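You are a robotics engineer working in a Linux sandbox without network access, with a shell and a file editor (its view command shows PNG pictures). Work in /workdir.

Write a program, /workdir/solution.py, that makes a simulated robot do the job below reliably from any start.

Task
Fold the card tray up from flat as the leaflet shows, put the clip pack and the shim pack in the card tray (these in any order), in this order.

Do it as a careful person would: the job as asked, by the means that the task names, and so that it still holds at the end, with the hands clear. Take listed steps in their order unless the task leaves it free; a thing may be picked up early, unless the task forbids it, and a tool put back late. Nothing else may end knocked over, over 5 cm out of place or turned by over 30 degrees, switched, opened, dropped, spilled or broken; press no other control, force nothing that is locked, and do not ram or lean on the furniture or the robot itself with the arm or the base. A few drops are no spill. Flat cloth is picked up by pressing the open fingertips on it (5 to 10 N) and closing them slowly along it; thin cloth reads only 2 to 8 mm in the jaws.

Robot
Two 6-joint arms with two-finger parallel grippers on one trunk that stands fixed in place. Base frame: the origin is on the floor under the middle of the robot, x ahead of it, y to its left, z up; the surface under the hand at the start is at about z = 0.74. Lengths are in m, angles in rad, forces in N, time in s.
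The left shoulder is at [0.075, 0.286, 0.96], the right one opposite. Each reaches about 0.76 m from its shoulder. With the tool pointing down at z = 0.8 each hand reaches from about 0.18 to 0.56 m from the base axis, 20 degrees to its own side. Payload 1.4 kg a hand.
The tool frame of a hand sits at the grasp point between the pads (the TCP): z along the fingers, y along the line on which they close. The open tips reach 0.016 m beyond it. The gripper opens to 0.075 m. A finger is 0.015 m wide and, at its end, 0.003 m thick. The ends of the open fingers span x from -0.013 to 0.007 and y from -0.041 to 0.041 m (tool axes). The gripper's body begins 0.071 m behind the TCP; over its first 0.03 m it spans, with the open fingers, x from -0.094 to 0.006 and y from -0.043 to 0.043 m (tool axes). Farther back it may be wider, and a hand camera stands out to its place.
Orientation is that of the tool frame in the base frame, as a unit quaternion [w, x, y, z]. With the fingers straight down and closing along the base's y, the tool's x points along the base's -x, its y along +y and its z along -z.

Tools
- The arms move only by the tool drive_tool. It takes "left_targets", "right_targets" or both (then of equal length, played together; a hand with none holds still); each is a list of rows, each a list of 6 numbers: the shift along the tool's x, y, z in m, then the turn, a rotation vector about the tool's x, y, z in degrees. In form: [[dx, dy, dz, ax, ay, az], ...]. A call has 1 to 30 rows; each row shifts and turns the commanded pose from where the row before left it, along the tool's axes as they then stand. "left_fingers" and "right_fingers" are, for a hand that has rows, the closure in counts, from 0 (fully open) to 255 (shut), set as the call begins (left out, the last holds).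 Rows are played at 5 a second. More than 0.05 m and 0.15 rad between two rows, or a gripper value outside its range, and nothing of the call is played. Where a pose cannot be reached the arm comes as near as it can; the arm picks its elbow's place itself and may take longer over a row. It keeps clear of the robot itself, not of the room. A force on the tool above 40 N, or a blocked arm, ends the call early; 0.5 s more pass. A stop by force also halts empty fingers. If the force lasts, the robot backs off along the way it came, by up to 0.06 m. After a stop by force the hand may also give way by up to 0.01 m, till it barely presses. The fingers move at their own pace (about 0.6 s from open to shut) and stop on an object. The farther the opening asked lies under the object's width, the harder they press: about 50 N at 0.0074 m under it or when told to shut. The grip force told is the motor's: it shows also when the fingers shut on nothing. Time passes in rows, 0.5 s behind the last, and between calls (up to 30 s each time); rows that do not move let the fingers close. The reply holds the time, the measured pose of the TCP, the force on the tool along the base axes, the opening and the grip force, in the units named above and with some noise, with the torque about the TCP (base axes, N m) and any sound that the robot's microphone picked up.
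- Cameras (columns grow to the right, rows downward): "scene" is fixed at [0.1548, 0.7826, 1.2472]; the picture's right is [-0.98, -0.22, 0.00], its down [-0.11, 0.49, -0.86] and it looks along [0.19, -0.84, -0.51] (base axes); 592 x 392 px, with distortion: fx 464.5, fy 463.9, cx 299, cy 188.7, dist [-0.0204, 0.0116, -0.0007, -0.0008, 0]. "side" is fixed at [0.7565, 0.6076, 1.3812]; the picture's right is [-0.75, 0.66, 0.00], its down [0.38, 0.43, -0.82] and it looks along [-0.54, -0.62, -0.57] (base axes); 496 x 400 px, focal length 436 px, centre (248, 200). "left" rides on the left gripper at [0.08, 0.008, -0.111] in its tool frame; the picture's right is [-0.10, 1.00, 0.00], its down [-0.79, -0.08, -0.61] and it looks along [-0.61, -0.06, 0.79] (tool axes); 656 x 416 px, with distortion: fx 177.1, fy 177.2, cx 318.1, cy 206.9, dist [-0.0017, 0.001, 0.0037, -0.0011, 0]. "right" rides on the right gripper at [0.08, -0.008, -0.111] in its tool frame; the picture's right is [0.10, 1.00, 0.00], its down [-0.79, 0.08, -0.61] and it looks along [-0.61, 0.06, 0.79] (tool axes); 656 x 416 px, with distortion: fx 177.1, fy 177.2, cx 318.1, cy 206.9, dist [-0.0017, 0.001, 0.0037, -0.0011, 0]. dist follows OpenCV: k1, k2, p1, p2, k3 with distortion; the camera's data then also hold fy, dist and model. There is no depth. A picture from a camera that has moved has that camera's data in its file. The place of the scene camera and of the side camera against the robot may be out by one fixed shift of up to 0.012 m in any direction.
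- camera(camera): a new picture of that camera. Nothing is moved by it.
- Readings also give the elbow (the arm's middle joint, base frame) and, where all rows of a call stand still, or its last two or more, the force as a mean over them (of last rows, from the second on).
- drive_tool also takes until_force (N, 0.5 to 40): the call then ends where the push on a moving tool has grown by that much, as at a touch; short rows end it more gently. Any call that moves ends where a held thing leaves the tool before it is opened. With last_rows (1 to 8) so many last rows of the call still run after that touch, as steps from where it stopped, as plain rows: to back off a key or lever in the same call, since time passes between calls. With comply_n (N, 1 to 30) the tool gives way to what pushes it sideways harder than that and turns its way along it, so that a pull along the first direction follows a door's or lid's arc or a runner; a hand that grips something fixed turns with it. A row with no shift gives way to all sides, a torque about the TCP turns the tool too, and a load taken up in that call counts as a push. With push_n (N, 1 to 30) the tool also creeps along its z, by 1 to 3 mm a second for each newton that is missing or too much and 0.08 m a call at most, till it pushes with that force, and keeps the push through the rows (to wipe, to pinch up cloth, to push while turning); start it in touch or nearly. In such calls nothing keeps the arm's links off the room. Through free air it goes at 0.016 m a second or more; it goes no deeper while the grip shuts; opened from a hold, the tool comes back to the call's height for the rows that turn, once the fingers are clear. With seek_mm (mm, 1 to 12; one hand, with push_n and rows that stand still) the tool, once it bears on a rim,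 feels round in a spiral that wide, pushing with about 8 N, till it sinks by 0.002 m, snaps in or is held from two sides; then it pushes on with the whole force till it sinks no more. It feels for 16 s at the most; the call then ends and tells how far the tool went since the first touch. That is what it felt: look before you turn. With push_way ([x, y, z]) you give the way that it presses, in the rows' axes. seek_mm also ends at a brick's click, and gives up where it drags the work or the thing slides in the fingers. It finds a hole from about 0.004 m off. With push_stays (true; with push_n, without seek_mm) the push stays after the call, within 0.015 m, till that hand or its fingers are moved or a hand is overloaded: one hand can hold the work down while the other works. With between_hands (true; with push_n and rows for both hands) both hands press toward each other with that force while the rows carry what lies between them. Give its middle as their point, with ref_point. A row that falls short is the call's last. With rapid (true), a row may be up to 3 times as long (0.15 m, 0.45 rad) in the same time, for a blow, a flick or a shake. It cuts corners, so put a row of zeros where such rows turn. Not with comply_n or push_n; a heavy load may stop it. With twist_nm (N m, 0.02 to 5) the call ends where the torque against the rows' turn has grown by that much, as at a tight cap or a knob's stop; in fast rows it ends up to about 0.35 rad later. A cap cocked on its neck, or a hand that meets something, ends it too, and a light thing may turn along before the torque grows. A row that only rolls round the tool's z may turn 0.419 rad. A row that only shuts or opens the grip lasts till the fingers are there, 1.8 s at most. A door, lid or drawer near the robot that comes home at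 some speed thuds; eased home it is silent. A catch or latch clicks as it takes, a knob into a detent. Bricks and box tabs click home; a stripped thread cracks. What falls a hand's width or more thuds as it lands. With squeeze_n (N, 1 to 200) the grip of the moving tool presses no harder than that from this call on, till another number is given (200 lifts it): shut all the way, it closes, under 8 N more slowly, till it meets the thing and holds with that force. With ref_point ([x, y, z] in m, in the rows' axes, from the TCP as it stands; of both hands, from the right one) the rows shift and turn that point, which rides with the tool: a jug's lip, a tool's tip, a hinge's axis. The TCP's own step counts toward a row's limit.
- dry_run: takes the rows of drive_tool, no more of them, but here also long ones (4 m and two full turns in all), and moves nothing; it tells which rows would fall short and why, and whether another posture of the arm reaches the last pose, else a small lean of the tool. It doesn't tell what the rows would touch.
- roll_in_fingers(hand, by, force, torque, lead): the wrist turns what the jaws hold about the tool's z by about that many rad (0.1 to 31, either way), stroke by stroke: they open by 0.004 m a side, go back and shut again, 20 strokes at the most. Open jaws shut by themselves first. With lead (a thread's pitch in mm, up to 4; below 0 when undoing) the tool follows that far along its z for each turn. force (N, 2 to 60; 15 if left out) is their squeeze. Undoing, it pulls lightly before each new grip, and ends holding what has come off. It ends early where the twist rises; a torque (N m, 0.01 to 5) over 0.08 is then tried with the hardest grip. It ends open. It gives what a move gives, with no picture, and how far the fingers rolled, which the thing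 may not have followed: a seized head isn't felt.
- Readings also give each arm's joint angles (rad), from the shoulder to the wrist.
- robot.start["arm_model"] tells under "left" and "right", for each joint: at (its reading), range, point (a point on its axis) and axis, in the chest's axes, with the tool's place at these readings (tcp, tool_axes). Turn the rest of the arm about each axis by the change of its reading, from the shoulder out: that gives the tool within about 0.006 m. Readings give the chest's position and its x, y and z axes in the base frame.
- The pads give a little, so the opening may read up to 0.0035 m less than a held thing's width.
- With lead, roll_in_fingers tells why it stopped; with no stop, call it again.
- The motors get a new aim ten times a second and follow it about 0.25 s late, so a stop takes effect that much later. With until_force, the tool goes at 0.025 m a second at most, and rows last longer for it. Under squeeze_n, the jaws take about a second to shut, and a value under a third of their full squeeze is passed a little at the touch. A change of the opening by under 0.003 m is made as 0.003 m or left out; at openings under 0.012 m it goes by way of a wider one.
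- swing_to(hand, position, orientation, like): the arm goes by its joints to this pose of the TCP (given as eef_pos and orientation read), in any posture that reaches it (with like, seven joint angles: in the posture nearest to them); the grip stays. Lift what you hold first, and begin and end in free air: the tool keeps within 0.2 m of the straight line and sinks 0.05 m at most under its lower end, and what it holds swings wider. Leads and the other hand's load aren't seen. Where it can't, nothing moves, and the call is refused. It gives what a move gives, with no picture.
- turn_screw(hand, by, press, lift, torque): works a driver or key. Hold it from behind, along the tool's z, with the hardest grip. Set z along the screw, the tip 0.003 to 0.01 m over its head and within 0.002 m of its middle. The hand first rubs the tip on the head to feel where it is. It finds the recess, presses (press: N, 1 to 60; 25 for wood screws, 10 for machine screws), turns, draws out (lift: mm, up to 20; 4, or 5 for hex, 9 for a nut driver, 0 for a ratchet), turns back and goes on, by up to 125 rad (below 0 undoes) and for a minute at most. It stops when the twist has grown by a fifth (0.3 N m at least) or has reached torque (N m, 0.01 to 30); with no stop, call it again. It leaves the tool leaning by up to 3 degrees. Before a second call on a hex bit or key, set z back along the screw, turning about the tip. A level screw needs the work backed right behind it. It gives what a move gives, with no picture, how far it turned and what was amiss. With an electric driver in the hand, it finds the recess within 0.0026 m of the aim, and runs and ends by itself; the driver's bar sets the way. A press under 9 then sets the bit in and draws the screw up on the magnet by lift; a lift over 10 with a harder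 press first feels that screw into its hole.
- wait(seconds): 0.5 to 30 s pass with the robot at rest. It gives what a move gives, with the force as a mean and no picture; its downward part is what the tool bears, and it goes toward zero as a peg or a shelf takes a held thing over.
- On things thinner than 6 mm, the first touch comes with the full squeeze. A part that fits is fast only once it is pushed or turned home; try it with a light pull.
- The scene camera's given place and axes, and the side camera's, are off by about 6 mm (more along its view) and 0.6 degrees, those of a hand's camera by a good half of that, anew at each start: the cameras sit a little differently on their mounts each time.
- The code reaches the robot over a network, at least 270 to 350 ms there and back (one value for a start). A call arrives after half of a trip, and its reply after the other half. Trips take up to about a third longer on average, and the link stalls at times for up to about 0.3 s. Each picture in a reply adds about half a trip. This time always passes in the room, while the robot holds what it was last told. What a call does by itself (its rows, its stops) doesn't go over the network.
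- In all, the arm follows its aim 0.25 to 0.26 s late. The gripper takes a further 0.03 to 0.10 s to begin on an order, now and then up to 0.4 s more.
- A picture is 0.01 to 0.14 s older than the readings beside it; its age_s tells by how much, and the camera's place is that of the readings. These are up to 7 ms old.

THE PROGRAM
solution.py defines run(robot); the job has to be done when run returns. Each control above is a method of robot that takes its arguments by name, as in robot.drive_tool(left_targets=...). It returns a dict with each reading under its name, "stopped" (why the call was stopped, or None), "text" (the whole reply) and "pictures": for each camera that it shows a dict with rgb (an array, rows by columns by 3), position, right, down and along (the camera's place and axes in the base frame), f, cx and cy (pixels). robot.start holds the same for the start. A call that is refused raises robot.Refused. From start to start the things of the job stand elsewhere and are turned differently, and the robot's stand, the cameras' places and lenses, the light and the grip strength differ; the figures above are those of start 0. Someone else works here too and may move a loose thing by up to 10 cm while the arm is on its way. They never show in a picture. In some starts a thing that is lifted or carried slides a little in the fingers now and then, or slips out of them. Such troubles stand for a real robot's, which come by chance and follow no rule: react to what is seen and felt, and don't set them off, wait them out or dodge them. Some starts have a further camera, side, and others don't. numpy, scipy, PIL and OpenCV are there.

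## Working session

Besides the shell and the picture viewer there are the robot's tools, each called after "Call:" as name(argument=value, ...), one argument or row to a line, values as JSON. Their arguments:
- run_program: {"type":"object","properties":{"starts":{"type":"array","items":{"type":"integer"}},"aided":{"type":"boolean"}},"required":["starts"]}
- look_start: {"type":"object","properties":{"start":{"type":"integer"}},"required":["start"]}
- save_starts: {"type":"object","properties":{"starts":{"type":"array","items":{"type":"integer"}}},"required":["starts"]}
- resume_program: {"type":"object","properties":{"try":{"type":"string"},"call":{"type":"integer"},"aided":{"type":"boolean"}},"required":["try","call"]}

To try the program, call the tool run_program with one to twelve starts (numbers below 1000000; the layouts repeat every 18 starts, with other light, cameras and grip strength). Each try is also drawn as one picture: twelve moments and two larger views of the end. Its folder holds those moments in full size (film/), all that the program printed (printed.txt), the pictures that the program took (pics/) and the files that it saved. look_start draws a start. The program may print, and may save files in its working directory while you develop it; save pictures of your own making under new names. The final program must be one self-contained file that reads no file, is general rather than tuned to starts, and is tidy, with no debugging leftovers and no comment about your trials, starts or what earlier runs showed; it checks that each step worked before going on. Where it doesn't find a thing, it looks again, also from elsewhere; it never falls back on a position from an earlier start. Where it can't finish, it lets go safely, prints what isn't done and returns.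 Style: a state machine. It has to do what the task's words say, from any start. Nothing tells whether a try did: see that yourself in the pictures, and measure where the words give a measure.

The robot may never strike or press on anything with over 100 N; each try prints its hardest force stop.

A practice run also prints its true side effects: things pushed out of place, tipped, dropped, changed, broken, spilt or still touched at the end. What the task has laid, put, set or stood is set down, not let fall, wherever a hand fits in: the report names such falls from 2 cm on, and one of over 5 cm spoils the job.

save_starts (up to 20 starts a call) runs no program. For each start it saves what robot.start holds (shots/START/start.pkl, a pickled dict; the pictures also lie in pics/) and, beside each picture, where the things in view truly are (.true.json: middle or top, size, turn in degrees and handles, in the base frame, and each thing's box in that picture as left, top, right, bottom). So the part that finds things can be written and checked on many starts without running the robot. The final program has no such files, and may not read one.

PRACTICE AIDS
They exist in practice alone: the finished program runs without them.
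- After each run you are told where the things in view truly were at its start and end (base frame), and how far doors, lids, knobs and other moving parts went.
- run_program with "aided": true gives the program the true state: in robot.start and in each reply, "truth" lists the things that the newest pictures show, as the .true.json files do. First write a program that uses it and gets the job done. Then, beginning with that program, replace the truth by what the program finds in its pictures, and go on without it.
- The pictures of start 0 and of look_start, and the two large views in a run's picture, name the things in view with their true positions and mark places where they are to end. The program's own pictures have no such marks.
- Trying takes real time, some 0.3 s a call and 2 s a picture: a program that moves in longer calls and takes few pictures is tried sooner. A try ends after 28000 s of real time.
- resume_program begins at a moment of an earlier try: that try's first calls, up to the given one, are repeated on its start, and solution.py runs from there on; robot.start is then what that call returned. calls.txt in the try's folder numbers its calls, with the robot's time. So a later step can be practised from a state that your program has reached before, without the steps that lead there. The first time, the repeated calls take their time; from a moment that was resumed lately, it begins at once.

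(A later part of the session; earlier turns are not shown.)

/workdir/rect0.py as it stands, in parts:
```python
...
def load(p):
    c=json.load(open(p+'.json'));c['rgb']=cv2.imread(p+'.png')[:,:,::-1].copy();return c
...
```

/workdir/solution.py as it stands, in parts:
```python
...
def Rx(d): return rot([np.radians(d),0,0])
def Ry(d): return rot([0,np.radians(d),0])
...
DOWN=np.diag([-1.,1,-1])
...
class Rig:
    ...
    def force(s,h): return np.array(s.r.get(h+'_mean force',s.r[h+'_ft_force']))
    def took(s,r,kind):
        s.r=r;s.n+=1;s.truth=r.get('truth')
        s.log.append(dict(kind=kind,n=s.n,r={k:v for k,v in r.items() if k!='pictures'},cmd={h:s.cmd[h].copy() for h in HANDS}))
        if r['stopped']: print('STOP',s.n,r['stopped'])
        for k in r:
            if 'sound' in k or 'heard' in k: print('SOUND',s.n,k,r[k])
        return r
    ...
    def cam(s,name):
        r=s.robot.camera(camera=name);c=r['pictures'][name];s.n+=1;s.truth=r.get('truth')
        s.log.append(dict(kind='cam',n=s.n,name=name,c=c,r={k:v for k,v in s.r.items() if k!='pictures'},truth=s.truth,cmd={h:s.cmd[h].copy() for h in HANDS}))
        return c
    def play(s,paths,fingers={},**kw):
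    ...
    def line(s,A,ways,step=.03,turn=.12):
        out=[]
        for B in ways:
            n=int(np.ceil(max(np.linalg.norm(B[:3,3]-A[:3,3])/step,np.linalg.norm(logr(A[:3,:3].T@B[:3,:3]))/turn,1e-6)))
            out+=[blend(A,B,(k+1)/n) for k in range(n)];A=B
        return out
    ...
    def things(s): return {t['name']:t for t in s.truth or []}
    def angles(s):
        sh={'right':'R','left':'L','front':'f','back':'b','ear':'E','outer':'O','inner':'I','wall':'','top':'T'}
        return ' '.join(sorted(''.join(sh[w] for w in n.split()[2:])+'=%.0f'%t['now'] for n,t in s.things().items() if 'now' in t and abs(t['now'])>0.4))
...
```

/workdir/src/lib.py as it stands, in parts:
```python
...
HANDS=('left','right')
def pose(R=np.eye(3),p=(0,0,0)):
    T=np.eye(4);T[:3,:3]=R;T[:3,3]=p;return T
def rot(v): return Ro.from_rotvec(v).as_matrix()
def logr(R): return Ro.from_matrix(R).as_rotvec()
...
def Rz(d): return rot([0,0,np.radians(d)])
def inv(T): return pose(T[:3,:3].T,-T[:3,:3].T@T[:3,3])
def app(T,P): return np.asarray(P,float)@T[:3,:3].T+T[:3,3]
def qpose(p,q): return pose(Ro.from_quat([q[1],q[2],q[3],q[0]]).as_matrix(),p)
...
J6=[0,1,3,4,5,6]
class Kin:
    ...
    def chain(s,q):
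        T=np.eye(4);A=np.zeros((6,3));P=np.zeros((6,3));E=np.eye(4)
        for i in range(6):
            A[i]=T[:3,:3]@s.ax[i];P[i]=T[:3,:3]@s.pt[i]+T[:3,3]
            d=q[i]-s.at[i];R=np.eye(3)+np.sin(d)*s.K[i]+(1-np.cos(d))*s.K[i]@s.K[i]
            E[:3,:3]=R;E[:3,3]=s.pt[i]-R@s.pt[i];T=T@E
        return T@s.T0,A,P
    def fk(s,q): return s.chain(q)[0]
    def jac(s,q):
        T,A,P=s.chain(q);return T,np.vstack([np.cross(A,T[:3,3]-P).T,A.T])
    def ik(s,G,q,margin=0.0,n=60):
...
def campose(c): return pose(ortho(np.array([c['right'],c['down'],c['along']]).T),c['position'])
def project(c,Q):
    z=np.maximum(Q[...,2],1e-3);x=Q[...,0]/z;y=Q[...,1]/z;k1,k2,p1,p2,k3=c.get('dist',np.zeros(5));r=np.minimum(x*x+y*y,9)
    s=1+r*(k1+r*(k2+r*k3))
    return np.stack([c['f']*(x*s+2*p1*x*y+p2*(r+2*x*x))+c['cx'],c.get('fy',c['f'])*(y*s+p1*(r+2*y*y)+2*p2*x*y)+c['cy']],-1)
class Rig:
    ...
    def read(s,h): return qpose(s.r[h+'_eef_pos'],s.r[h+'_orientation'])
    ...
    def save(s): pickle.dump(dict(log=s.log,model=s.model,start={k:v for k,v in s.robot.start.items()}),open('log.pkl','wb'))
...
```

```bash
cd /workdir; cat > src/vis.py <<'E'
OUT=[(0,128),(104.8,128),(104.8,126.3),(141.5,123),(165.5,110.6),(165.5,73),(163,70),(105,70),(105,67.7),(171.3,67.7),(171.3,64.2),(237.3,61),(237.3,0)]
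def blank_template(s=1,W=260,H=150):
    k=8;im=np.ones(((2*H*s+1)*k,(2*W*s+1)*k),np.float32)
    def px(P): return np.round((np.array(P,float)+[W,H])*s*k+(k-1)/2).astype(np.int32)
    for a in(1,-1):
        for b in(1,-1):
            cv2.fillPoly(im,[px(np.array([(0,0)]+OUT)*[a,b])],0)
    for a in(1,-1):
        for b in(1,-1):
            cv2.fillPoly(im,[px(np.array([(98.7,21.3),(103.3,21.3),(103.3,49),(98.7,49)])*[a,b])],1)
    P=[(a*(79.2+6*np.cos(t)),b*(46.4+6*np.sin(t))) for a,b,ts in[(1,1,1),(-1,1,-1),(-1,-1,1),(1,-1,-1)] for t in np.linspace(0,np.pi/2,6)[::ts]]
    cv2.polylines(im,[px(P)],True,1,int(1.6*s*k))
    return cv2.resize(im,(2*W*s+1,2*H*s+1),interpolation=cv2.INTER_AREA)
def noncard(c):
    if 'nc' not in c:
        f=c['rgb'].astype(np.float32)+2
        x=(f[...,0]-f[...,2])/(f[...,0]+f[...,2]);lum=f.mean(2)
        xs=cv2.GaussianBlur(x,(0,0),1.5);ls=cv2.GaussianBlur(lum,(0,0),1.5)
        m=(xs>.13)&(ls>60)&(f[...,2]>.35*f[...,1]);x0=np.median(x[m]) if m.any() else .2;l0=np.median(lum[m]) if m.any() else 120
        c['nc']=np.clip((x0-x)/.22,-.3,2).astype(np.float32)
        dark=cv2.morphologyEx(((xs<x0*.5)&(ls<.72*l0)).astype(np.uint8),cv2.MORPH_OPEN,np.ones((7,7),np.uint8))
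        c['ok']=1-cv2.dilate(dark,np.ones((9,9),np.uint8)).astype(np.float32)
        thick=cv2.morphologyEx((xs<x0*.5).astype(np.uint8),cv2.MORPH_OPEN,np.ones((11,11),np.uint8))
        c['ok2']=np.minimum(c['ok'],1-cv2.dilate(thick,np.ones((7,7),np.uint8)))
    return c['nc']
def rectify(c,T,U,V,img):
    m=project(c,app(T,np.stack([U,V,0*U],-1))).astype(np.float32)
    return [cv2.remap(i,m[...,0],m[...,1],cv2.INTER_LINEAR) for i in img]
def align(c,T,tm,s,sigs,mask=None,key='ok',prior=(.02,.1),top=1.):
    "T: tray top in camera frame"
    H,W=tm.shape;U,V=np.meshgrid((np.arange(W)-(W-1)/2)/s/1000,(np.arange(H)-(H-1)/2)/s/1000)
    nc=np.minimum(noncard(c),top)
    for sg in sigs:
        a,ok=rectify(c,T,U,V,[nc,c[key]]);ok=(ok>.99).astype(np.float32)
        if mask is not None: ok=ok*mask
        B=lambda x:cv2.GaussianBlur(x,(0,0),sg*s)
        w=B(ok);A=B(a*ok)/(w+1e-4);M=B(tm*ok)/(w+1e-4)
        gy,gx=np.gradient((A+M)/2,1/s/1000);C=inv(T)[:3,3]
        st=max(1,int(sg*s/1.5));sel=np.zeros_like(ok,bool);sel[::st,::st]=1;sel&=(w>.8)&(ok>0)
        u,v,gx,gy=U[sel],V[sel],gx[sel],gy[sel];gz=(gx*(u-C[0])+gy*(v-C[1]))/C[2]
        J=np.stack([gx,gy,gz,gz*v,-gz*u,gy*u-gx*v,-M[sel],-1+0*u,-u,-v],1);e=(M-A)[sel]
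        wt=np.ones(len(e))/(1+((u-C[0])**2+(v-C[1])**2+C[2]**2)/.15**2)
        w2=wt
        for _ in range(3):
            Hs=(J.T*w2)@J/.1**2/10+np.diag([prior[0]**-2]*3+[prior[1]**-2]*3+[10,10,1,1]);x=np.linalg.solve(Hs,(J.T*w2)@e/.1**2/10)
            w2=wt/(1+((e-J@x)/.15)**2)
        T=T@pose(rot(x[3:6]),x[:3])
    cc=np.corrcoef(A[sel],M[sel])[0,1] if sel.sum()>20 else 0
    return T,cc,Hs[:6,:6]
E
cat > an2.py <<'E'
exec(open('src/lib.py').read());exec(open('src/vis.py').read())
d=pickle.load(open('runs/003_start6/log.pkl','rb'))
Tt=pose(Rz(-90.4),[.438,-.08,.743]);tm=blank_template(1)
res=[];ims=[]
U,V=np.meshgrid(np.arange(-220,221)/2000,np.arange(-136,137)/2000)
for e in d['log']:
    if e['kind']!='cam':continue
    c=e['c'];T0=inv(campose(c))@Tt
    T,cc,_=align(c,T0,tm,1,[15,15,10,10,6,6,4,4,2,2,2])
    a,ok=rectify(c,T,U,V,[c['nc'],c['ok2']])
    res.append((e,T,T0));ims.append(cv2.resize(np.clip(a*ok,0,1)*255,None,fx=.6,fy=.6,interpolation=cv2.INTER_AREA)[::-1])
    print(e['name'],round(cc,3),end='; ')
cv2.imwrite('v/a.png',np.vstack([np.hstack(ims[i*6:i*6+6]) for i in range(5)]))
pickle.dump(res,open('res2.pkl','wb'))
E
time python3 an2.py
```

```text
left 0.894; left 0.945; left 0.914; left 0.95; left 0.908; left 0.935; left 0.934; left 0.957; left 0.852; left 0.93; left 0.958; left 0.92; left 0.921; left 0.933; left 0.955; left 0.942; right 0.929; right 0.935; right 0.931; right 0.936; right 0.92; right 0.935; right 0.961; right 0.941; right 0.919; right 0.943; right 0.942; right 0.941; right 0.949; right 0.966; right 0.938; right 0.93; [ WARN:0@11.373] global loadsave.cpp:1063 imwrite_ Unsupported depth image for selected encoder is fallbacked to CV_8U.

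real	0m12.039s
user	0m17.696s
sys	0m1.244s
```

View /workdir/v/a.png

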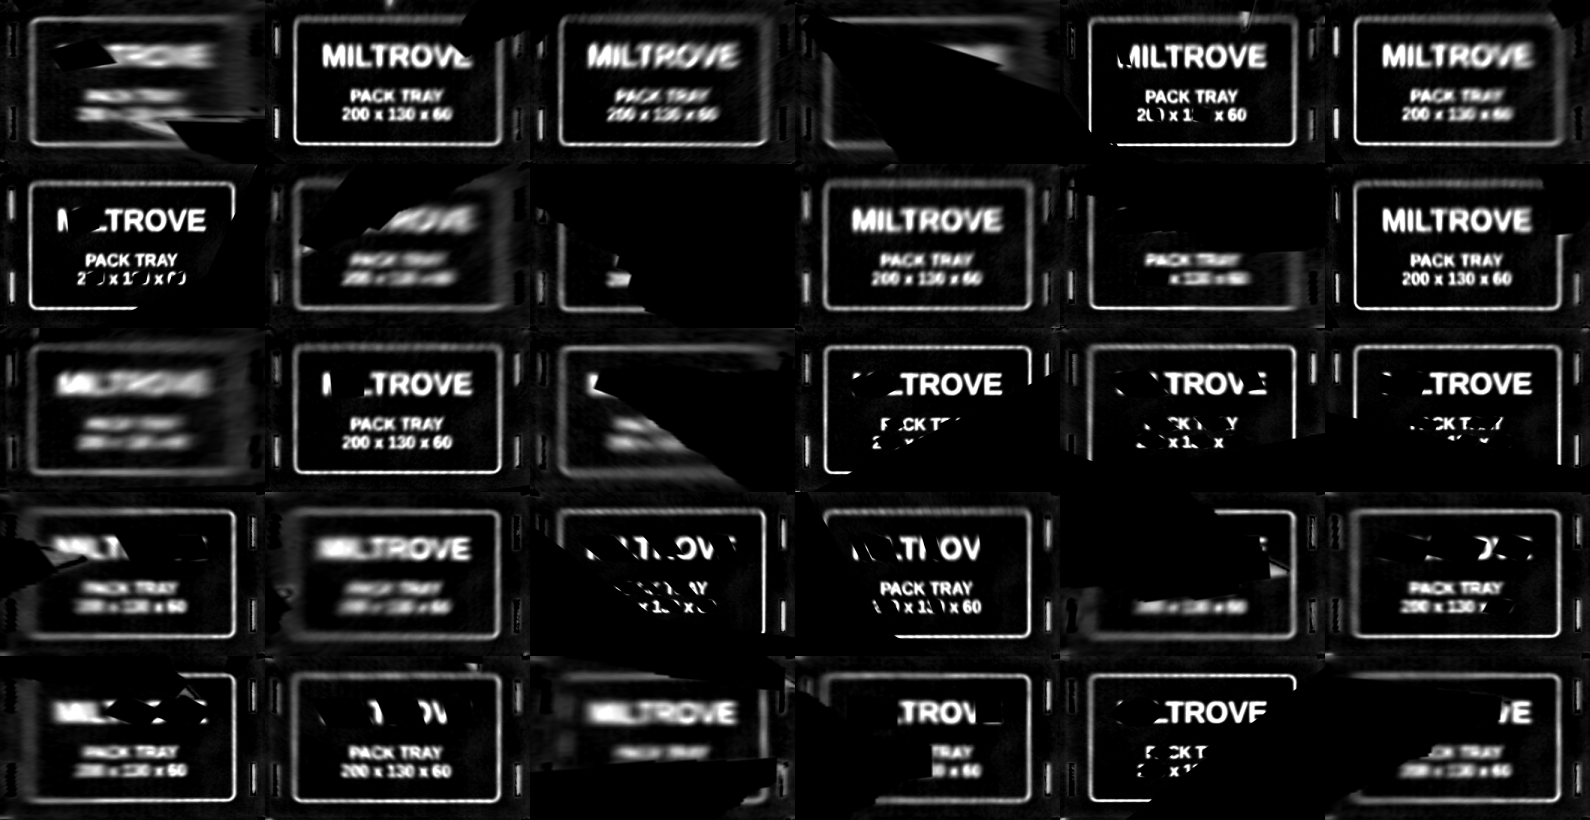

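```bash
cd /workdir; cat > an3.py <<'E'
exec(open('src/lib.py').read())
res=pickle.load(open('res2.pkl','rb'));d=pickle.load(open('runs/003_start6/log.pkl','rb'))
kin={h:Kin(d['model'][h],np.array([0,0,.96])) for h in HANDS}
Tt=pose(Rz(-90.4),[.438,-.08,.743]);pq=None
for e,T,T0 in res:
    h=e['name'];r=e['r'];M=qpose(r[h+'_eef_pos'],r[h+'_orientation']);X=inv(M)@campose(e['c'])
    A=Tt@inv(T)@inv(X);q=np.array(r[h+'_joint angles'])[J6]
    qm,_=kin[h].ik(M,q);qa,_=kin[h].ik(A,q,-.2)
    print(h[0],np.round((A[:3,3]-M[:3,3])*1000,1),np.round(np.degrees(logr(A[:3,:3]@M[:3,:3].T)),1),np.round((qa-qm)*1000).astype(int),np.round(q,1),''.join('+' if x>0 else '-' for x in q-(pq if pq is not None else q)));pq=q
print(X)
E
python3 an3.py
```

```text
l [-1.2 -5.3 -2.7] [0.4 1.7 3.7] [  7   9  -2 -23   4  86] [ 0.5  1.   1.2  0.8  1.  -0.7] ------
l [ 5.7 -2.6 -8.9] [-1.3 -0.7  3.5] [ -7  20  -3 -30   9  55] [0.9 1.1 0.8 1.  1.8 0.2] ++-+++
l [ 6.8 -3.5 -6.8] [-0.8 -1.2  3.6] [ -3  24 -12 -27  13  60] [0.6 0.8 1.6 0.6 1.7 0.3] --+--+
l [-5.8 -6.9 -4.7] [-1.1  1.7  3.1] [ 16   5  11 -25   4  80] [ 0.4  0.8  1.5  0.4  1.2 -1.2] -+----
l [ 6.6 -1.4 -5.9] [-1.3  0.2  3.5] [ -7  18  -4 -26  12  56] [0.8 1.  1.1 0.5 1.6 0.5] ++-+++
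l [ 1.3 -5.6 -6.7] [-1.3  0.8  3.1] [  3  24  -8 -23   7  62] [ 0.8  0.6  1.6  0.3  1.6 -0.1] --+---
l [ 8.1 -1.  -7.6] [ 0.5 -2.   3.8] [ -1  14   2 -31  24  65] [0.5 0.9 1.1 1.1 1.7 1. ] -+-+++
l [ 3.4 -7.5 -4.7] [-0.2  0.4  3.8] [  9  23 -15 -20  13  77] [ 0.5  0.6  1.7  0.6  1.3 -0. ] --+---
l [-4.  -2.7 -7.5] [-1.  -1.   3.9] [  6  -1  30 -40   2  76] [ 0.6  1.   1.   1.   1.7 -1. ] ++-++-
l [ 8.4 -1.4 -7.6] [ 0.1 -0.1  3.8] [ -4  23  -5 -29  18  61] [0.5 0.6 1.7 0.6 1.4 0.9] --+--+
l [ 2.2 -4.3 -7.9] [-2.  -0.3  3.3] [ -2  25 -15 -20  -3  63] [ 0.7  0.8  1.4  0.5  1.8 -0.6] ++--+-
l [ 7.5 -1.1 -7.4] [-0.   0.4  4. ] [ -6  20  -6 -23  20  61] [0.8 1.  1.  0.7 1.3 0.6] ++-+-+
l [-2.6 -7.9 -5.7] [-1.2  1.1  3.5] [ 15  20  -3 -26   5  82] [ 0.6  0.4  2.   0.3  1.4 -0.8] --+-+-
l [ 9.  -0.1 -6.2] [-1.2 -1.3  3.7] [-10  13   7 -35  16  54] [0.8 0.7 1.3 0.8 1.9 0.9] ++-+++
l [-8.  -5.2 -3.6] [0.6 1.7 3.3] [ 16 -13  40 -40   3  86] [ 0.4  1.   1.   1.   1.  -1.4] -+-+--
l [ 9.3  1.9 -6.7] [-0.1 -0.8  4.1] [ -9  23 -19 -12  17  60] [0.6 1.2 0.7 1.1 1.6 1.1] ++-+++
r [-1.1  6.9  2.1] [ 1.3 -2.2 -1. ] [ 16 -23  41 -55  10  33] [0.3 0.4 1.9 0.3 1.8 0.2] --+-+-
r [0.2 4.3 1.9] [ 1.  -2.  -1.3] [ 12 -23  44 -57  18  30] [0.5 0.6 1.5 0.5 1.7 0.8] ++-+-+
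r [-3.4  2.7  1.3] [ 1.  -1.7 -1. ] [ 12 -26  50 -65   9  30] [ 0.4  0.3  2.2  0.2  1.3 -1.2] --+---
r [-4.9  1.   0.3] [ 0.4 -1.6 -1.2] [  4 -47  83 -81   3  30] [ 0.1  0.6  1.6  0.7  1.  -1.5] -+-+--
r [0.6 4.5 3.4] [ 0.9 -2.7 -1.2] [ 12 -26  43 -61  11  33] [0.2 0.4 2.1 0.1 1.7 0.3] +-+-++
r [ 1.9  5.3 -0.8] [ 0.9 -2.9 -1.3] [ 15 -20  35 -51  10  39] [0.3 0.3 2.1 0.6 2.  0.8] +--+++
r [-1.7  0.8 -2.4] [ 0.2 -2.6 -1.6] [  4 -44  77 -82   1  33] [ 0.3  0.8  1.4  1.2  1.4 -1.5] -+-+--
r [-4.8  5.4 -2.9] [ 1.1 -2.4 -1. ] [  10  -64  128 -105   -3   29] [ 0.3  1.   1.   1.1  1.7 -0.6] -+--++
r [-2.8  1.9 -1.6] [ 0.5 -1.9 -1.2] [  5 -43  87 -87   2  28] [ 0.3  0.9  1.3  0.9  1.2 -0.7] +-+---
r [-1.2  5.9 -1.7] [ 0.3 -2.5 -1.2] [ 13 -42  75 -79   2  34] [0.1 0.7 1.4 0.9 1.5 0.2] --++++
r [-3.   1.4 -0.4] [-0.4 -2.4 -1.5] [  9 -47  79 -78  13  36] [ 0.2  0.7  1.5  1.1  1.4 -1.3] +-++--
r [-3.4  3.1 -3. ] [ 1.1 -2.3 -1.3] [  8 -51  93 -89  -3  31] [ 0.4  0.8  1.2  1.3  1.5 -1.1] ++-+++
r [-3.7  1.6 -1.5] [ 1.4 -1.9 -1.3] [   4  -64  129 -105    1   27] [ 0.5  1.   0.9  0.9  1.6 -0.1] ++--++
r [-4.1  3.  -1.4] [ 0.7 -2.  -1.2] [  9 -43  82 -80   3  30] [ 0.3  0.8  1.4  0.9  1.5 -1. ] --+---
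r [-3.8  4.3 -0.3] [ 0.8 -1.9 -0.9] [  8 -40  80 -82   1  27] [ 0.1  0.7  1.5  0.6  1.3 -0.7] --+--+
r [-1.7  2.  -2.6] [ 0.6 -2.3 -1.3] [   5  -73  140 -118    6   30] [0.4 1.1 0.8 1.3 1.2 0.2] ++-+-+
[[ 0.0919 -0.7879 -0.6089  0.081 ]
 [ 0.9958  0.0726  0.0563 -0.0069]
 [-0.0002 -0.6115  0.7912 -0.1107]
 [ 0.      0.      0.      1.    ]]
```

```bash
cd /workdir; cat > an4.py <<'E'
exec(open('src/lib.py').read());exec(open('src/vis.py').read())
res=pickle.load(open('res2.pkl','rb'));d=pickle.load(open('runs/003_start6/log.pkl','rb'))
kin={h:Kin(d['model'][h],np.array([0,0,.96])) for h in HANDS}
Tt=pose(Rz(-90.4),[.438,-.08,.743])
# text template from the sharpest views
s=2;U,V=np.meshgrid(np.arange(-220,221)/2000,np.arange(-136,137)/2000)
for it in range(2):
    num=0;den=0
    for e,T,T0 in res:
        c=e['c'];noncard(c);a,ok=rectify(c,T,U,V,[np.minimum(c['nc'],1.5),c['ok']]);C=inv(T)[:3,3]
        w=(ok>.99)*(C[2]/((U-C[0])**2+(V-C[1])**2+C[2]**2))**4;num=num+a*w;den=den+w
    tm=(num/den).astype(np.float32)
    res=[(e,align(e['c'],T,tm,2,[2,1.5,1,1],top=1.5)[0],T0) for e,T,T0 in res]
cv2.imwrite('v/a.png',cv2.resize(np.clip(tm[::-1]*170,0,255).astype(np.uint8),None,fx=3,fy=3));np.save('tm.npy',tm)
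for h in HANDS:
  D=[]
  for e,T,T0 in res:
    if e['name']!=h: continue
    r=e['r'];M=qpose(r[h+'_eef_pos'],r[h+'_orientation']);X=inv(M)@campose(e['c']);A=Tt@inv(T)@inv(X)
    Hs=align(e['c'],T,tm,2,[1],top=1.5)[2]
    q=np.array(r[h+'_joint angles'])[J6];qm,_=kin[h].ik(M,q);qc,_=kin[h].ik(e['cmd'][h],q)
    if np.sqrt(np.trace(np.linalg.inv(Hs)[3:,3:]))<.03: D.append((qm,A,np.tanh((qc-qm)/.005),np.sqrt(np.trace(np.linalg.inv(Hs)[3:,3:]))))
  for use in ['q','qc','qcb','qcbs','qcbsl']:
    def f(x,pr=True):
        o=[]
        for q,A,sg,_ in D:
            T,ax,pt=kin[h].chain(q);com=[(pt[2]+pt[1])/2,(pt[3]+pt[2])/2,pt[5]];ms=[1.5,1.2,1.3]
            tq=np.array([sum(m*np.dot(ax[j],np.cross(cm-pt[j],[0,0,-9.8])) for i,(cm,m) in enumerate(zip(com,ms)) if i>=min(j-1,2)) for j in range(6)])
            P=kin[h].fk(q+x[:6]+('l' in use)*x[24:30]*sg+('s' in use)*x[18:24]*tq)
            if 'c' in use: P=P@pose(rot(x[9:12]),x[6:9])
            if 'b' in use: P=pose(rot(x[15:18]),x[12:15])@P
            o.append(np.r_[(P[:3,3]-A[:3,3])*1000,logr(P[:3,:3]@A[:3,:3].T)*200])
        o=np.array(o)
        return np.r_[o.ravel(),x/np.r_[[.05]*6,[.004]*3,[.03]*3,[.004]*3,[.01]*3,[.02]*6,[.01]*6]*.5] if pr else o
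    r=least_squares(f,np.zeros(30),x_scale=.01);o=f(r.x,False)
    print(h,len(D),use,'rms',np.sqrt((o**2).mean(0)).round(2),np.round(r.x*1000).astype(int).tolist())
E
time python3 an4.py
```

```text
left 16 q rms [4.23 3.65 2.2  1.22 1.36 1.16] [1, 19, -6, -20, 10, 68, 0, 0, 0, 0, 0, 0, 0, 0, 0, 0, 0, 0, 0, 0, 0, 0, 0, 0, 0, 0, 0, 0, 0, 0]
left 16 qc rms [0.97 1.75 1.52 0.78 0.89 1.06] [-1, 3, 13, -14, 11, 52, -7, -2, 4, 1, -13, -13, 0, 0, 0, 0, 0, 0, 0, 0, 0, 0, 0, 0, 0, 0, 0, 0, 0, 0]
left 16 qcb rms [0.78 1.41 0.63 0.86 0.66 0.85] [-25, 16, 1, -3, -6, 53, -7, -2, 4, 4, -11, -13, 13, 8, -7, 8, -22, -19, 0, 0, 0, 0, 0, 0, 0, 0, 0, 0, 0, 0]
left 16 qcbs rms [0.77 1.34 0.62 0.71 0.66 0.88] [-26, 38, -29, -13, -4, 52, -7, -2, 6, 5, -12, -13, 12, 5, -1, 4, -23, -20, 0, -1, 7, 1, 21, 0, 0, 0, 0, 0, 0, 0]
left 16 qcbsl rms [0.69 0.86 0.65 0.46 0.49 0.6 ] [-22, 27, -49, -8, 0, 54, -7, -3, 4, 5, -11, -13, 11, 4, -2, 3, -20, -18, 0, 0, 11, -6, 12, 0, -4, -3, -3, -4, -2, -2]
right 16 q rms [2.86 1.97 1.16 0.86 1.21 0.68] [8, -30, 57, -64, 5, 32, 0, 0, 0, 0, 0, 0, 0, 0, 0, 0, 0, 0, 0, 0, 0, 0, 0, 0, 0, 0, 0, 0, 0, 0]
right 16 qc rms [1.96 1.88 1.35 0.87 0.89 0.6 ] [7, -23, 44, -55, 6, 25, 1, 2, 0, 1, -7, 3, 0, 0, 0, 0, 0, 0, 0, 0, 0, 0, 0, 0, 0, 0, 0, 0, 0, 0]
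right 16 qcb rms [0.77 1.49 0.57 0.68 0.59 0.56] [-11, 22, -14, -27, 2, 20, 0, 2, -2, -3, -4, 2, 5, 2, -7, 2, -20, 9, 0, 0, 0, 0, 0, 0, 0, 0, 0, 0, 0, 0]
right 16 qcbs rms [0.6  1.36 0.45 0.57 0.54 0.6 ] [-10, -7, -20, -23, 4, 20, 0, 2, 0, -4, -6, 2, 4, 3, -7, 2, -16, 8, 0, 1, 3, 7, 22, 0, 0, 0, 0, 0, 0, 0]
right 16 qcbsl rms [0.45 0.91 0.43 0.4  0.45 0.38] [-10, -4, -20, -25, 4, 20, 1, 2, 0, -4, -6, 2, 3, 3, -6, 2, -15, 7, 0, 1, 3, 6, 10, 0, -4, -1, 0, -1, -2, -1]
real	0m31.778s
user	0m40.581s
sys	0m1.008s
```

View /workdir/v/a.png

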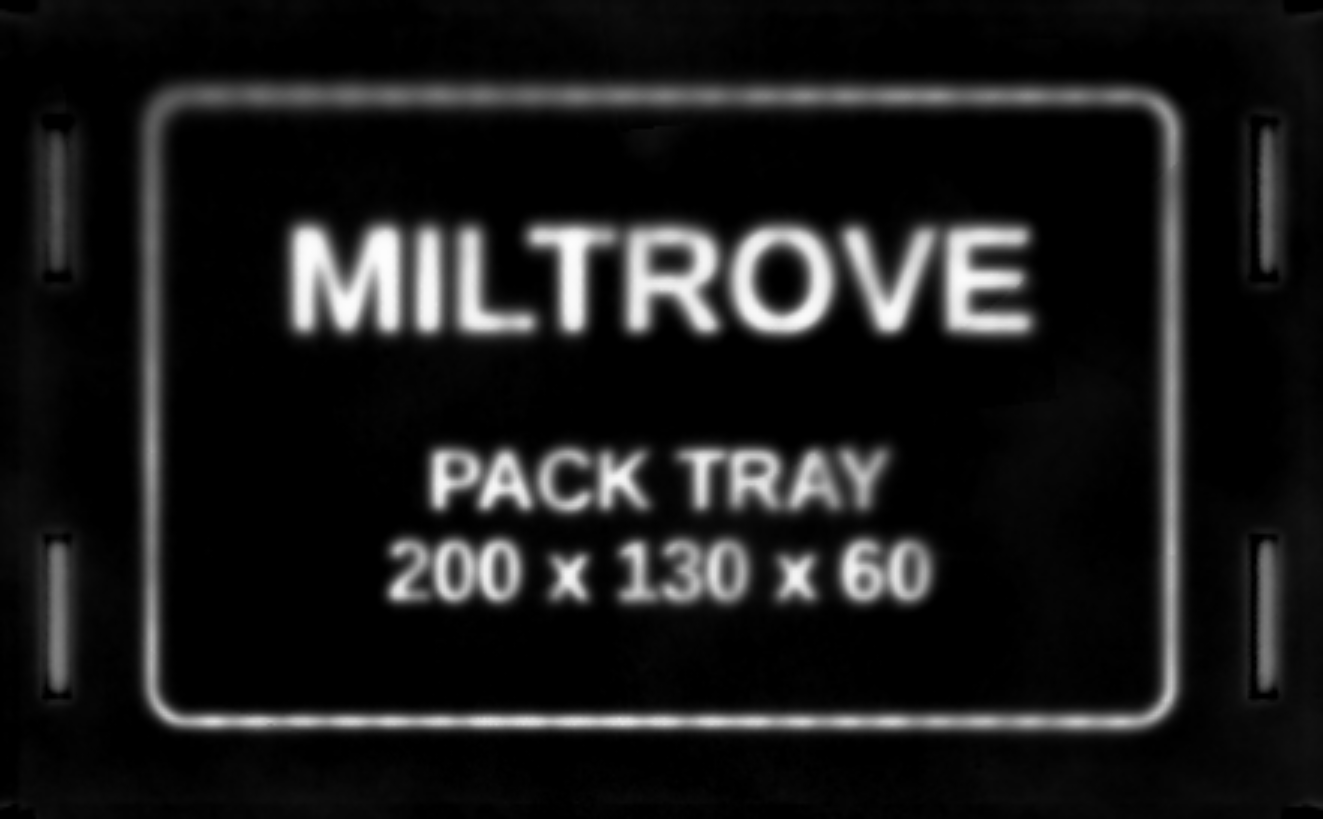

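```bash
cd /workdir; cat > an5.py <<'E'
exec(open('src/lib.py').read())
d=pickle.load(open(__import__('sys').argv[1]+'/log.pkl','rb'))
kin={h:Kin(d['model'][h],np.array([0,0,.96])) for h in HANDS}
for h in HANDS:
  X=[];Y=[];pq=0
  for e in d['log']:
    if e['kind']!='drive': continue
    r=e['r'];T=qpose(r[h+'_eef_pos'],r[h+'_orientation']);q=np.array(r[h+'_joint angles'])[J6]
    if np.abs(q-pq).max()<.02: continue
    pq=q
    qm,_=kin[h].ik(T,q);qc,_=kin[h].ik(e['cmd'][h],q);J=kin[h].jac(qm)[1]
    X.append(qc-qm);Y.append(-J.T@np.r_[r.get(h+'_mean force',r[h+'_ft_force']),r[h+'_moment']])
  X=np.array(X);Y=np.array(Y)
  for j in range(6):
    p=np.polyfit(X[:,j],Y[:,j],1);print(h,j,p.round(2),np.std(Y[:,j]-np.polyval(p,X[:,j])).round(2),(np.abs(X[:,j]).mean()*1000).round(1))
E
python3 an5.py runs/003_start6
python3 - <<'E'
import pickle,numpy as np,cv2
exec(open('/workdir/src/lib.py').read())
ims=[]
for s in range(0,8):
    d=pickle.load(open(f'/workdir/shots/{s}/start.pkl','rb'))
    for h in HANDS[:1+(s<0)]:
        c=d['pictures'][h];M=qpose(d[h+'_eef_pos'],d[h+'_orientation']);X=inv(campose(c))@M
        im=cv2.resize(c['rgb'][160:320,230:410,::-1],None,fx=2.6,fy=2.6,interpolation=cv2.INTER_CUBIC)
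        for P in [(.007,.0375,.016),(.007,-.0375,.016),(.007,.041,.016),(.007,-.041,.016),(-.008,.0375,.016),(-.008,-.0375,.016),(.007,.0375,-.05),(.007,-.0375,-.05)]:
            p=(project(c,app(X,P))-[230,160]+.5)*2.6-.5;cv2.circle(im,tuple(np.round(p).astype(int).tolist()),1,(0,0,255),-1)
        ims.append(im)
cv2.imwrite('/workdir/v/a.png',np.vstack([np.hstack(ims[:4]),np.hstack(ims[4:])]))
E
```

```text
left 0 [37.8   0.04] 0.35 4.5
left 1 [-24.03  -0.2 ] 0.63 21.8
left 2 [89.52 -0.36] 0.83 16.6
left 3 [-63.93  -0.44] 0.98 14.6
left 4 [-1.94 -0.01] 0.1 13.4
left 5 [9.96 0.02] 0.18 12.6
right 0 [24.52  0.03] 0.29 3.0
right 1 [-18.87  -0.14] 0.49 21.9
right 2 [89.75  0.2 ] 0.82 14.9
right 3 [-21.34   0.03] 1.31 12.3
right 4 [ 1.29 -0.02] 0.08 12.0
right 5 [1.69 0.02] 0.15 12.8
```

View /workdir/v/a.png

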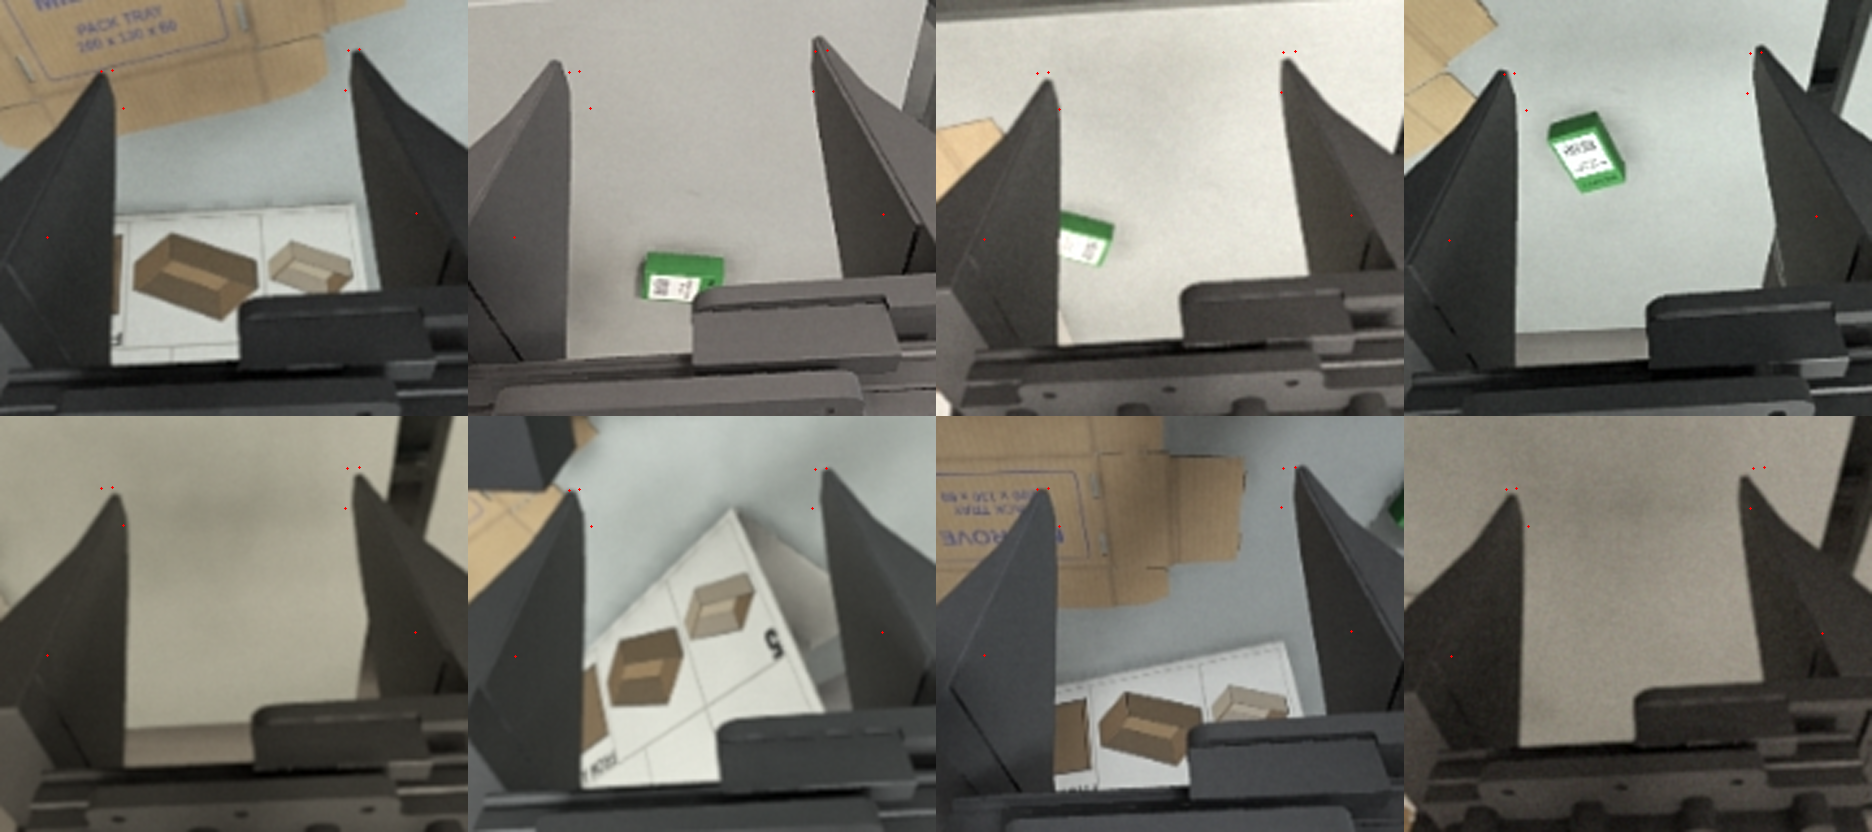

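```bash
cd /workdir; cat >> src/vis.py <<'E'
def find_tip(c,guess,up):
    "pixel of a dark finger's end near guess; up: unit pixel direction along the finger"
    k=4;side=np.array([-up[1],up[0]]);a,b=np.meshgrid(np.arange(-20*k,20*k+1)/k,np.arange(-18*k,26*k+1)/k)
    m=(guess+a[...,None]*side-b[...,None]*up).astype(np.float32)
    im=cv2.remap(c['rgb'].astype(np.float32).mean(2),m[...,0],m[...,1],cv2.INTER_CUBIC)
    lo=np.percentile(im[-6*k:],8);hi=np.median(im[:20*k])
    if hi<lo*1.5: return None
    n,lab=cv2.connectedComponents((im<(lo+hi)/2).astype(np.uint8))
    cnt=np.bincount(lab[-1],minlength=n);cnt[0]=0
    if cnt.max()==0: return None
    M=lab==cnt.argmax();top=np.nonzero(M.sum(1)>=1.5*k)[0][0]
    if top<2: return None
    r=M[top+2*k:top+5*k]
    if not 3*k<r.sum(1).mean()<10*k: return None
    return guess+a[0][np.nonzero(r)[1]].mean()*side-b[top,0]*up
def tips_seen(c,X,width,T=(.006,.0017,.0155)):
    out=[]
    for sg in(1,-1):
        P=np.array([T[0],sg*(width/2+T[1]),T[2]]);g=project(c,app(X,P));up=g-project(c,app(X,P-[.003,0,.01]));up/=np.linalg.norm(up)
        p=find_tip(c,g,up)
        if p is None: return None
        out.append((P,p))
    return out
def mount_fix(c,X,seen):
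    f=lambda x:np.r_[np.concatenate([project(c,app(X@pose(rot(x[3:]),x[:3]),P))-p for P,p in seen])/.3,x[:3]/.003,x[3:]/.006]
    return least_squares(f,np.zeros(6),x_scale=.003).x
E
cat > an6.py <<'E'
exec(open('src/lib.py').read());exec(open('src/vis.py').read())
A=[]
for s in range(18):
    d=pickle.load(open(f'/workdir/shots/{s}/start.pkl','rb'))
    for h in HANDS:
        c=d['pictures'][h];M=qpose(d[h+'_eef_pos'],d[h+'_orientation']);X=inv(campose(c))@M
        t=tips_seen(c,X,d[h+'_grip_width'])
        if t: A.append(mount_fix(c,X,t)*1000)
A=np.array(A);print(len(A),A.mean(0),A.std(0),np.median(A,0))
d=pickle.load(open('runs/003_start6/log.pkl','rb'))
for e in d['log']:
    if e['kind']=='cam' and e['r'][e['name']+'_grip_width']>.03:
        h=e['name'];r=e['r'];c=e['c'];X=inv(campose(c))@qpose(r[h+'_eef_pos'],r[h+'_orientation']);t=tips_seen(c,X,r[h+'_grip_width'])
        if t: print(h,r[h+'_grip_width'],(mount_fix(c,X,t)*1000).round(1))
E
python3 an6.py
```

```text
30 [-0.4602  0.4837  0.395  -0.3599 -0.0381  0.6106] [3.2255 1.9714 3.6514 2.3188 0.2744 3.9755] [-0.9385  0.4909 -0.3621  0.1164 -0.0443  0.0389]
left 0.075 [ 3.6  2.  -4.4  2.3  0.3 -4. ]
left 0.037 [ 4.2  1.4 -5.8  0.6  0.4 -1. ]
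left 0.0747 [ 3.6  2.  -5.2  0.6  0.4 -1. ]
left 0.0378 [ 3.8  2.2 -4.  -0.3  0.3  0.5]
left 0.0746 [ 4.7  1.5 -6.2  0.3  0.4 -0.4]
left 0.0374 [ 4.4  1.8 -5.4  0.8  0.4 -1.3]
left 0.075 [ 4.   1.9 -4.6  0.3  0.4 -0.6]
left 0.037 [ 4.   2.1 -5.2 -0.6  0.4  1. ]
left 0.0746 [ 3.2  1.8 -3.6 -0.4  0.3  0.7]
left 0.0374 [ 4.8  1.8 -6.6 -0.1  0.5  0.3]
right 0.075 [-2.  -2.3 -0.8 -3.4 -0.1  6. ]
right 0.037 [ -1.1  -2.2   0.3   6.4  -0.1 -10.4]
right 0.0747 [-2.7 -2.  -0.4 -3.2 -0.2  5.6]
right 0.0378 [-1.2 -2.2 -1.1 -3.  -0.1  5.1]
right 0.037 [-1.7 -2.2 -1.8 -2.  -0.1  3.5]
right 0.075 [-2.4 -2.2 -0.4 -4.3 -0.1  7.4]
right 0.075 [-2.  -2.2 -1.1 -3.3 -0.1  5.8]
right 0.037 [-1.3 -1.3 -1.4 -1.3 -0.   2.2]
right 0.0749 [-2.  -2.3  0.2 -6.  -0.1 10.3]
```

```bash
cd /workdir; cat > src/ctl.py <<'E'
LAG=np.array([.005,.023,.015,.015,.013,.012]);KP=np.array([80,80,80,10,10,10.])
PRI=np.r_[[.02,.025,.025,.03,.03,.04],[.003]*3,[.02]*3,[.005]*3,[.012]*3,[.004,.006,.012],[.004,.002,.002,.003,.003,.003]]
NP=len(PRI);TOP=.743
def twist(A,B): return np.r_[B[:3,3]-A[:3,3],logr(B[:3,:3]@A[:3,:3].T)]
class Bot(Rig):
    def __init__(s,robot,state=None):
        super().__init__(robot,state and state['model'])
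        s.x=np.zeros(3+2*NP);s.P=np.diag(np.r_[.02,.02,.1,PRI,PRI]**2)
        s.mount={h:np.zeros(6) for h in HANDS};s.tips={h:[] for h in HANDS};s.goal={};s.qd={h:s.q(h) for h in HANDS};s.sg={h:np.zeros(6) for h in HANDS}
        s.bias={h:np.zeros(6) for h in HANDS};s.F={h:np.zeros(3) for h in HANDS};s.flip=1;s.states={}
        if state: s.__dict__.update(state)
        else: s.goal={h:s.read(h) for h in HANDS}
    def mark(s,name):
        import copy
        s.states[name]=copy.deepcopy({k:getattr(s,k) for k in s.__dict__ if k not in('robot','r','log','kin','states','truth')});print('MARK',name,s.n)
        pickle.dump(s.states,open('states.pkl','wb'))
    def par(s,h,x=None): i=3+NP*HANDS.index(h);return (s.x if x is None else x)[i:i+NP]
    def qm(s,h): return s.kin[h].ik(s.read(h),s.q(h),-.1)[0]
    def load(s,h):
        q=s.qm(h);return s.kin[h].ik(s.cmd[h],q,-.1)[0]-q
    def true(s,h,q,x=None,sg=0):
        p=s.par(h,x);k=s.kin[h];_,ax,pt=k.chain(q)
        com=np.array([(pt[2]+pt[1])/2,(pt[3]+pt[2])/2,pt[5]]);W=np.array([1.5,1.2,1.3])[:,None]*[0,0,-9.8]
        dq=p[:6]+p[21:27]*sg
        for j in(1,2,3): dq[j]+=p[17+j]*ax[j]@np.cross(com[j-1:]-pt[j],W[j-1:]).sum(0)
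        T=k.fk(q+dq)@pose(rot(p[9:12]),p[6:9]);R=rot(p[15:18]);o=np.array([.35,0,.8])
        return pose(R,p[12:15]+o-R@o)@T
    def tray(s,x=None):
        x=s.x if x is None else x;return pose(rot([0,0,x[2]]),[x[0],x[1],TOP])
    def now(s,h): return s.true(h,s.qm(h),sg=np.tanh(s.load(h)/.005))
    def here(s,h): return inv(s.tray())@s.now(h)
    def look(s,h,flat=False,update=True,tips=False,mask=None):
        c=s.cam(h);X=inv(campose(c))@s.read(h)
        if tips:
            t=tips_seen(c,X,s.r[h+'_grip_width'])
            if t: s.tips[h]+=t;s.mount[h]=mount_fix(c,X,s.tips[h])
        X=X@pose(rot(s.mount[h][3:]),s.mount[h][:3]);q=s.qm(h);sg=np.tanh(s.load(h)/.005)
        f=lambda x:X@inv(s.true(h,q,x,sg))@s.tray(x)
        T0=f(s.x);T=T0@pose(Rz(-90*s.flip))
        if flat: T,cc,H=align(c,T,BLANK,1,[12,12,8,8,5,5,3,2])
        T,cc,H=align(c,T,PRINT,2,[2,1.5,1] if flat else [6,4,4,2,2,1.5,1],top=1.5,prior=(.01,.04),mask=mask)
        G=np.kron(np.eye(2),Rz(-90*s.flip));H=G@H@G.T;T=T@pose(Rz(90*s.flip));c['T']=T;c['X']=X
        d=lambda A:(lambda D:np.r_[D[:3,3],logr(D[:3,:3])])(inv(T0)@A)
        z=d(T);e=(inv(T)@X)[:3,3]-(inv(T0)@X)[:3,3]
        print('look',h,s.n,'cc %.2f'%cc,'tip moves',(e*1000).round(1),np.degrees(z[3:]).round(1))
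        if update and cc>.7:
            J=np.array([d(f(s.x+1e-5*u))/1e-5 for u in np.eye(len(s.x))]).T
            Rm=np.linalg.inv(H)+np.diag(np.r_[[.0005]*3,[.003]*3]**2)
            K=s.P@J.T@np.linalg.inv(J@s.P@J.T+Rm);s.x=s.x+K@z;s.P=s.P-K@J@s.P
        return c
    def loosen(s,a=.004): s.P[:3,:3]+=np.diag([a,a,a*8])**2
    def solve(s,h,T,q):
        for _ in range(3):
            G=s.kin[h].fk(q)@inv(s.true(h,q))@T;q,e=s.kin[h].ik(G,q,.03)
        if e>.002: print('UNREACH',h,round(e,4),q.round(2))
        return q
    def cmds(s,h,path,F=None):
        out=[];F0=s.F[h];F=F0 if F is None else np.array(F,float)
        for i,T in enumerate(path):
            q=s.solve(h,T,s.qd[h]);s.sg[h]=np.clip(s.sg[h]+(q-s.qd[h])/.003,-1,1);s.qd[h]=q
            f=F0+(F-F0)*min(1,(i+1)/min(len(path),4))
            out.append(s.kin[h].fk(np.clip(q+.85*LAG*s.sg[h]+s.bias[h]+s.kin[h].jac(q)[1][:3].T@f/KP,*s.kin[h].rng.T)))
        s.goal[h]=path[-1];s.F[h]=F
        return s.line(s.cmd[h],out,.049,.145)
    def move(s,ways,step=.025,f={},F={},still=0,turn=.1,**kw):
        "ways, forces in the tray's frame"
        Tr=s.tray();P={}
        for h,w in ways.items():
            w=[w] if isinstance(w,np.ndarray) else w
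            p=s.cmds(h,s.line(s.goal[h],[Tr@T for T in w],step,turn),Tr[:3,:3]@F[h] if h in F else None);P[h]=p+[p[-1]]*still
        return s.play(P,f,**kw)
    def err(s,h): return twist(s.goal[h],s.now(h))
    def settle(s,h,tol=.001,n=3):
        for i in range(n):
            e=s.err(h)
            if np.linalg.norm(e[:3])<tol: break
            qm=s.qm(h);l=s.load(h);d=-np.linalg.solve(s.kin[h].jac(qm)[1],e);s.qd[h]=qm+d
            big=np.abs(d)>.0015;sg=np.sign(d)
            l=np.where(big,sg*np.maximum(l*sg,.8*LAG),l);s.sg[h]=np.where(big,sg,s.sg[h])
            s.play({h:s.line(s.cmd[h],[s.kin[h].fk(qm+d*big+l)],.049,.145)})
        return s.err(h)
    def say(s,tag,*hs):
        t=s.things().get('card tray',{})
        print(tag,s.n,*['%s p%s e%s F%s w%.1f'%(h[0],(1000*app(s.here(h),[0,0,.016])).round(1),(1000*s.tray()[:3,:3].T@s.err(h)[:3]).round(1),(s.tray()[:3,:3].T@s.force(h)).round(1),1000*s.r[h+'_grip_width']) for h in hs],'|',s.angles(),t.get('centre'),t.get('yaw'),t.get('tilt'))
BLANK=blank_template(1)
def tool(p,yaw=0,rx=0,ry=0,at=(0,0,.016)):
    "tip at p (mm, tray frame); rx, ry: lean about the tray's X, Y"
    R=Ry(ry)@Rx(rx)@Rz(yaw)@DOWN;return pose(R,np.array(p)/1000-R@np.array(at))
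def calibrate(g):
    t=g.things()['card tray'];yaw=t['yaw'];g.flip=1 if yaw<0 else -1
    g.x[:3]=[*t['centre'][:2],np.radians(yaw+90*g.flip)]
    g.move({h:inv(g.tray())@pose(Rz(-sg*20)@DOWN,[.3,sg*.3,.92]) for h,sg in(('left',1),('right',-1))},step=.04)
    for h,sg in(('left',1),('right',-1)):
        home=inv(g.tray())@g.goal[h]
        for p,yaw,rx,ry in[((30,30,90),-20,0,-15),((0,20,40),-80,-10,-10),((-30,60,30),-70,0,-30),((50,40,30),10,-15,0),((20,-10,50),-40,-25,-10)]:
            g.move({h:tool((p[0],sg*p[1],p[2]),sg*yaw,sg*rx,ry)},f={h:0},step=.035);g.look(h,flat=True,tips=True);g.say('cal',h)
        g.move({h:home},step=.04)
    print(g.mount)
E
cat > mk.sh <<'E'
#!/bin/bash
# usage: mk.sh exp [rundir mark]
cd /workdir; python3 - "$@" <<'P'
import sys,pickle,base64,zlib,numpy as np
s=''.join(open(f'src/{n}.py').read() for n in ['lib','vis','ctl'])
enc=lambda o:'pickle.loads(__import__("zlib").decompress(__import__("base64").b64decode(%r)))'%base64.b64encode(zlib.compress(pickle.dumps(o)))
s+='PRINT=%s.astype(np.float32)/150\n'%enc(np.clip(np.load('tm.npy')*150,0,255).astype(np.uint8))
st=None
if len(sys.argv)>2:
    import glob;r=glob.glob('runs/%s_*'%sys.argv[2])[0];st=pickle.load(open(r+'/states.pkl','rb'))[sys.argv[3]];print('resume',r,'call',st['n'])
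s+='STATE=%s\n'%enc(st)
s+=open(f'src/{sys.argv[1]}.py').read();open('solution.py','w').write(s);compile(s,'s','exec')
P
E
cat > src/e2.py <<'E'
def run(robot):
    g=Bot(robot,STATE)
    try:
        calibrate(g);g.mark('cal')
        g.move({'right':tool((30,-60,30),30)},f={'right':255});g.say('r','right');g.settle('right');g.say('r','right')
        g.move({'right':tool((30,-60,0),30)},step=.01);g.say('r','right')
        g.move({'right':tool((30,-60,0),30)},F={'right':(0,0,-10)},still=2);g.say('r','right');g.look('right',update=False)
        L=lambda x,z:tool((x,80,z),-90,0,-20)
        g.move({'left':L(-142,20)},f={'left':255});g.say('l','left');g.settle('left');g.look('left');g.say('l','left')
        g.move({'left':L(-142,-3)},step=.008,F={'left':(0,0,-1.5)},still=2);g.say('l','left');g.mark('down')
        g.move({'left':L(-131,-3)},step=.004,still=2);g.say('l','left')
        for F in(1,2,3):
            g.move({'left':L(-131,-3)},F={'left':(F,0,-1.5)},still=2);g.say('push','left');print(g.load('left'))
        g.look('left',update=False);g.mark('edge')
        for a in(5,10,15,20,30,40):
            c,s=np.cos(np.radians(a)),np.sin(np.radians(a))
            g.move({'left':L(-66.5-64.5*c,-3+64.5*s)},step=.003,F={'left':(3*c,0,-3*s+.7)},still=2);g.say('lift%d'%a,'left')
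        g.look('left',update=False);g.cam('side')
        g.move({'left':L(-150,30)},step=.005,F={'left':(0,0,0)},still=2);g.say('off','left')
        g.took(robot.wait(seconds=5),'wait');g.say('off','left')
    finally: g.save()
E
./mk.sh e2
```

```text
(no output)
```

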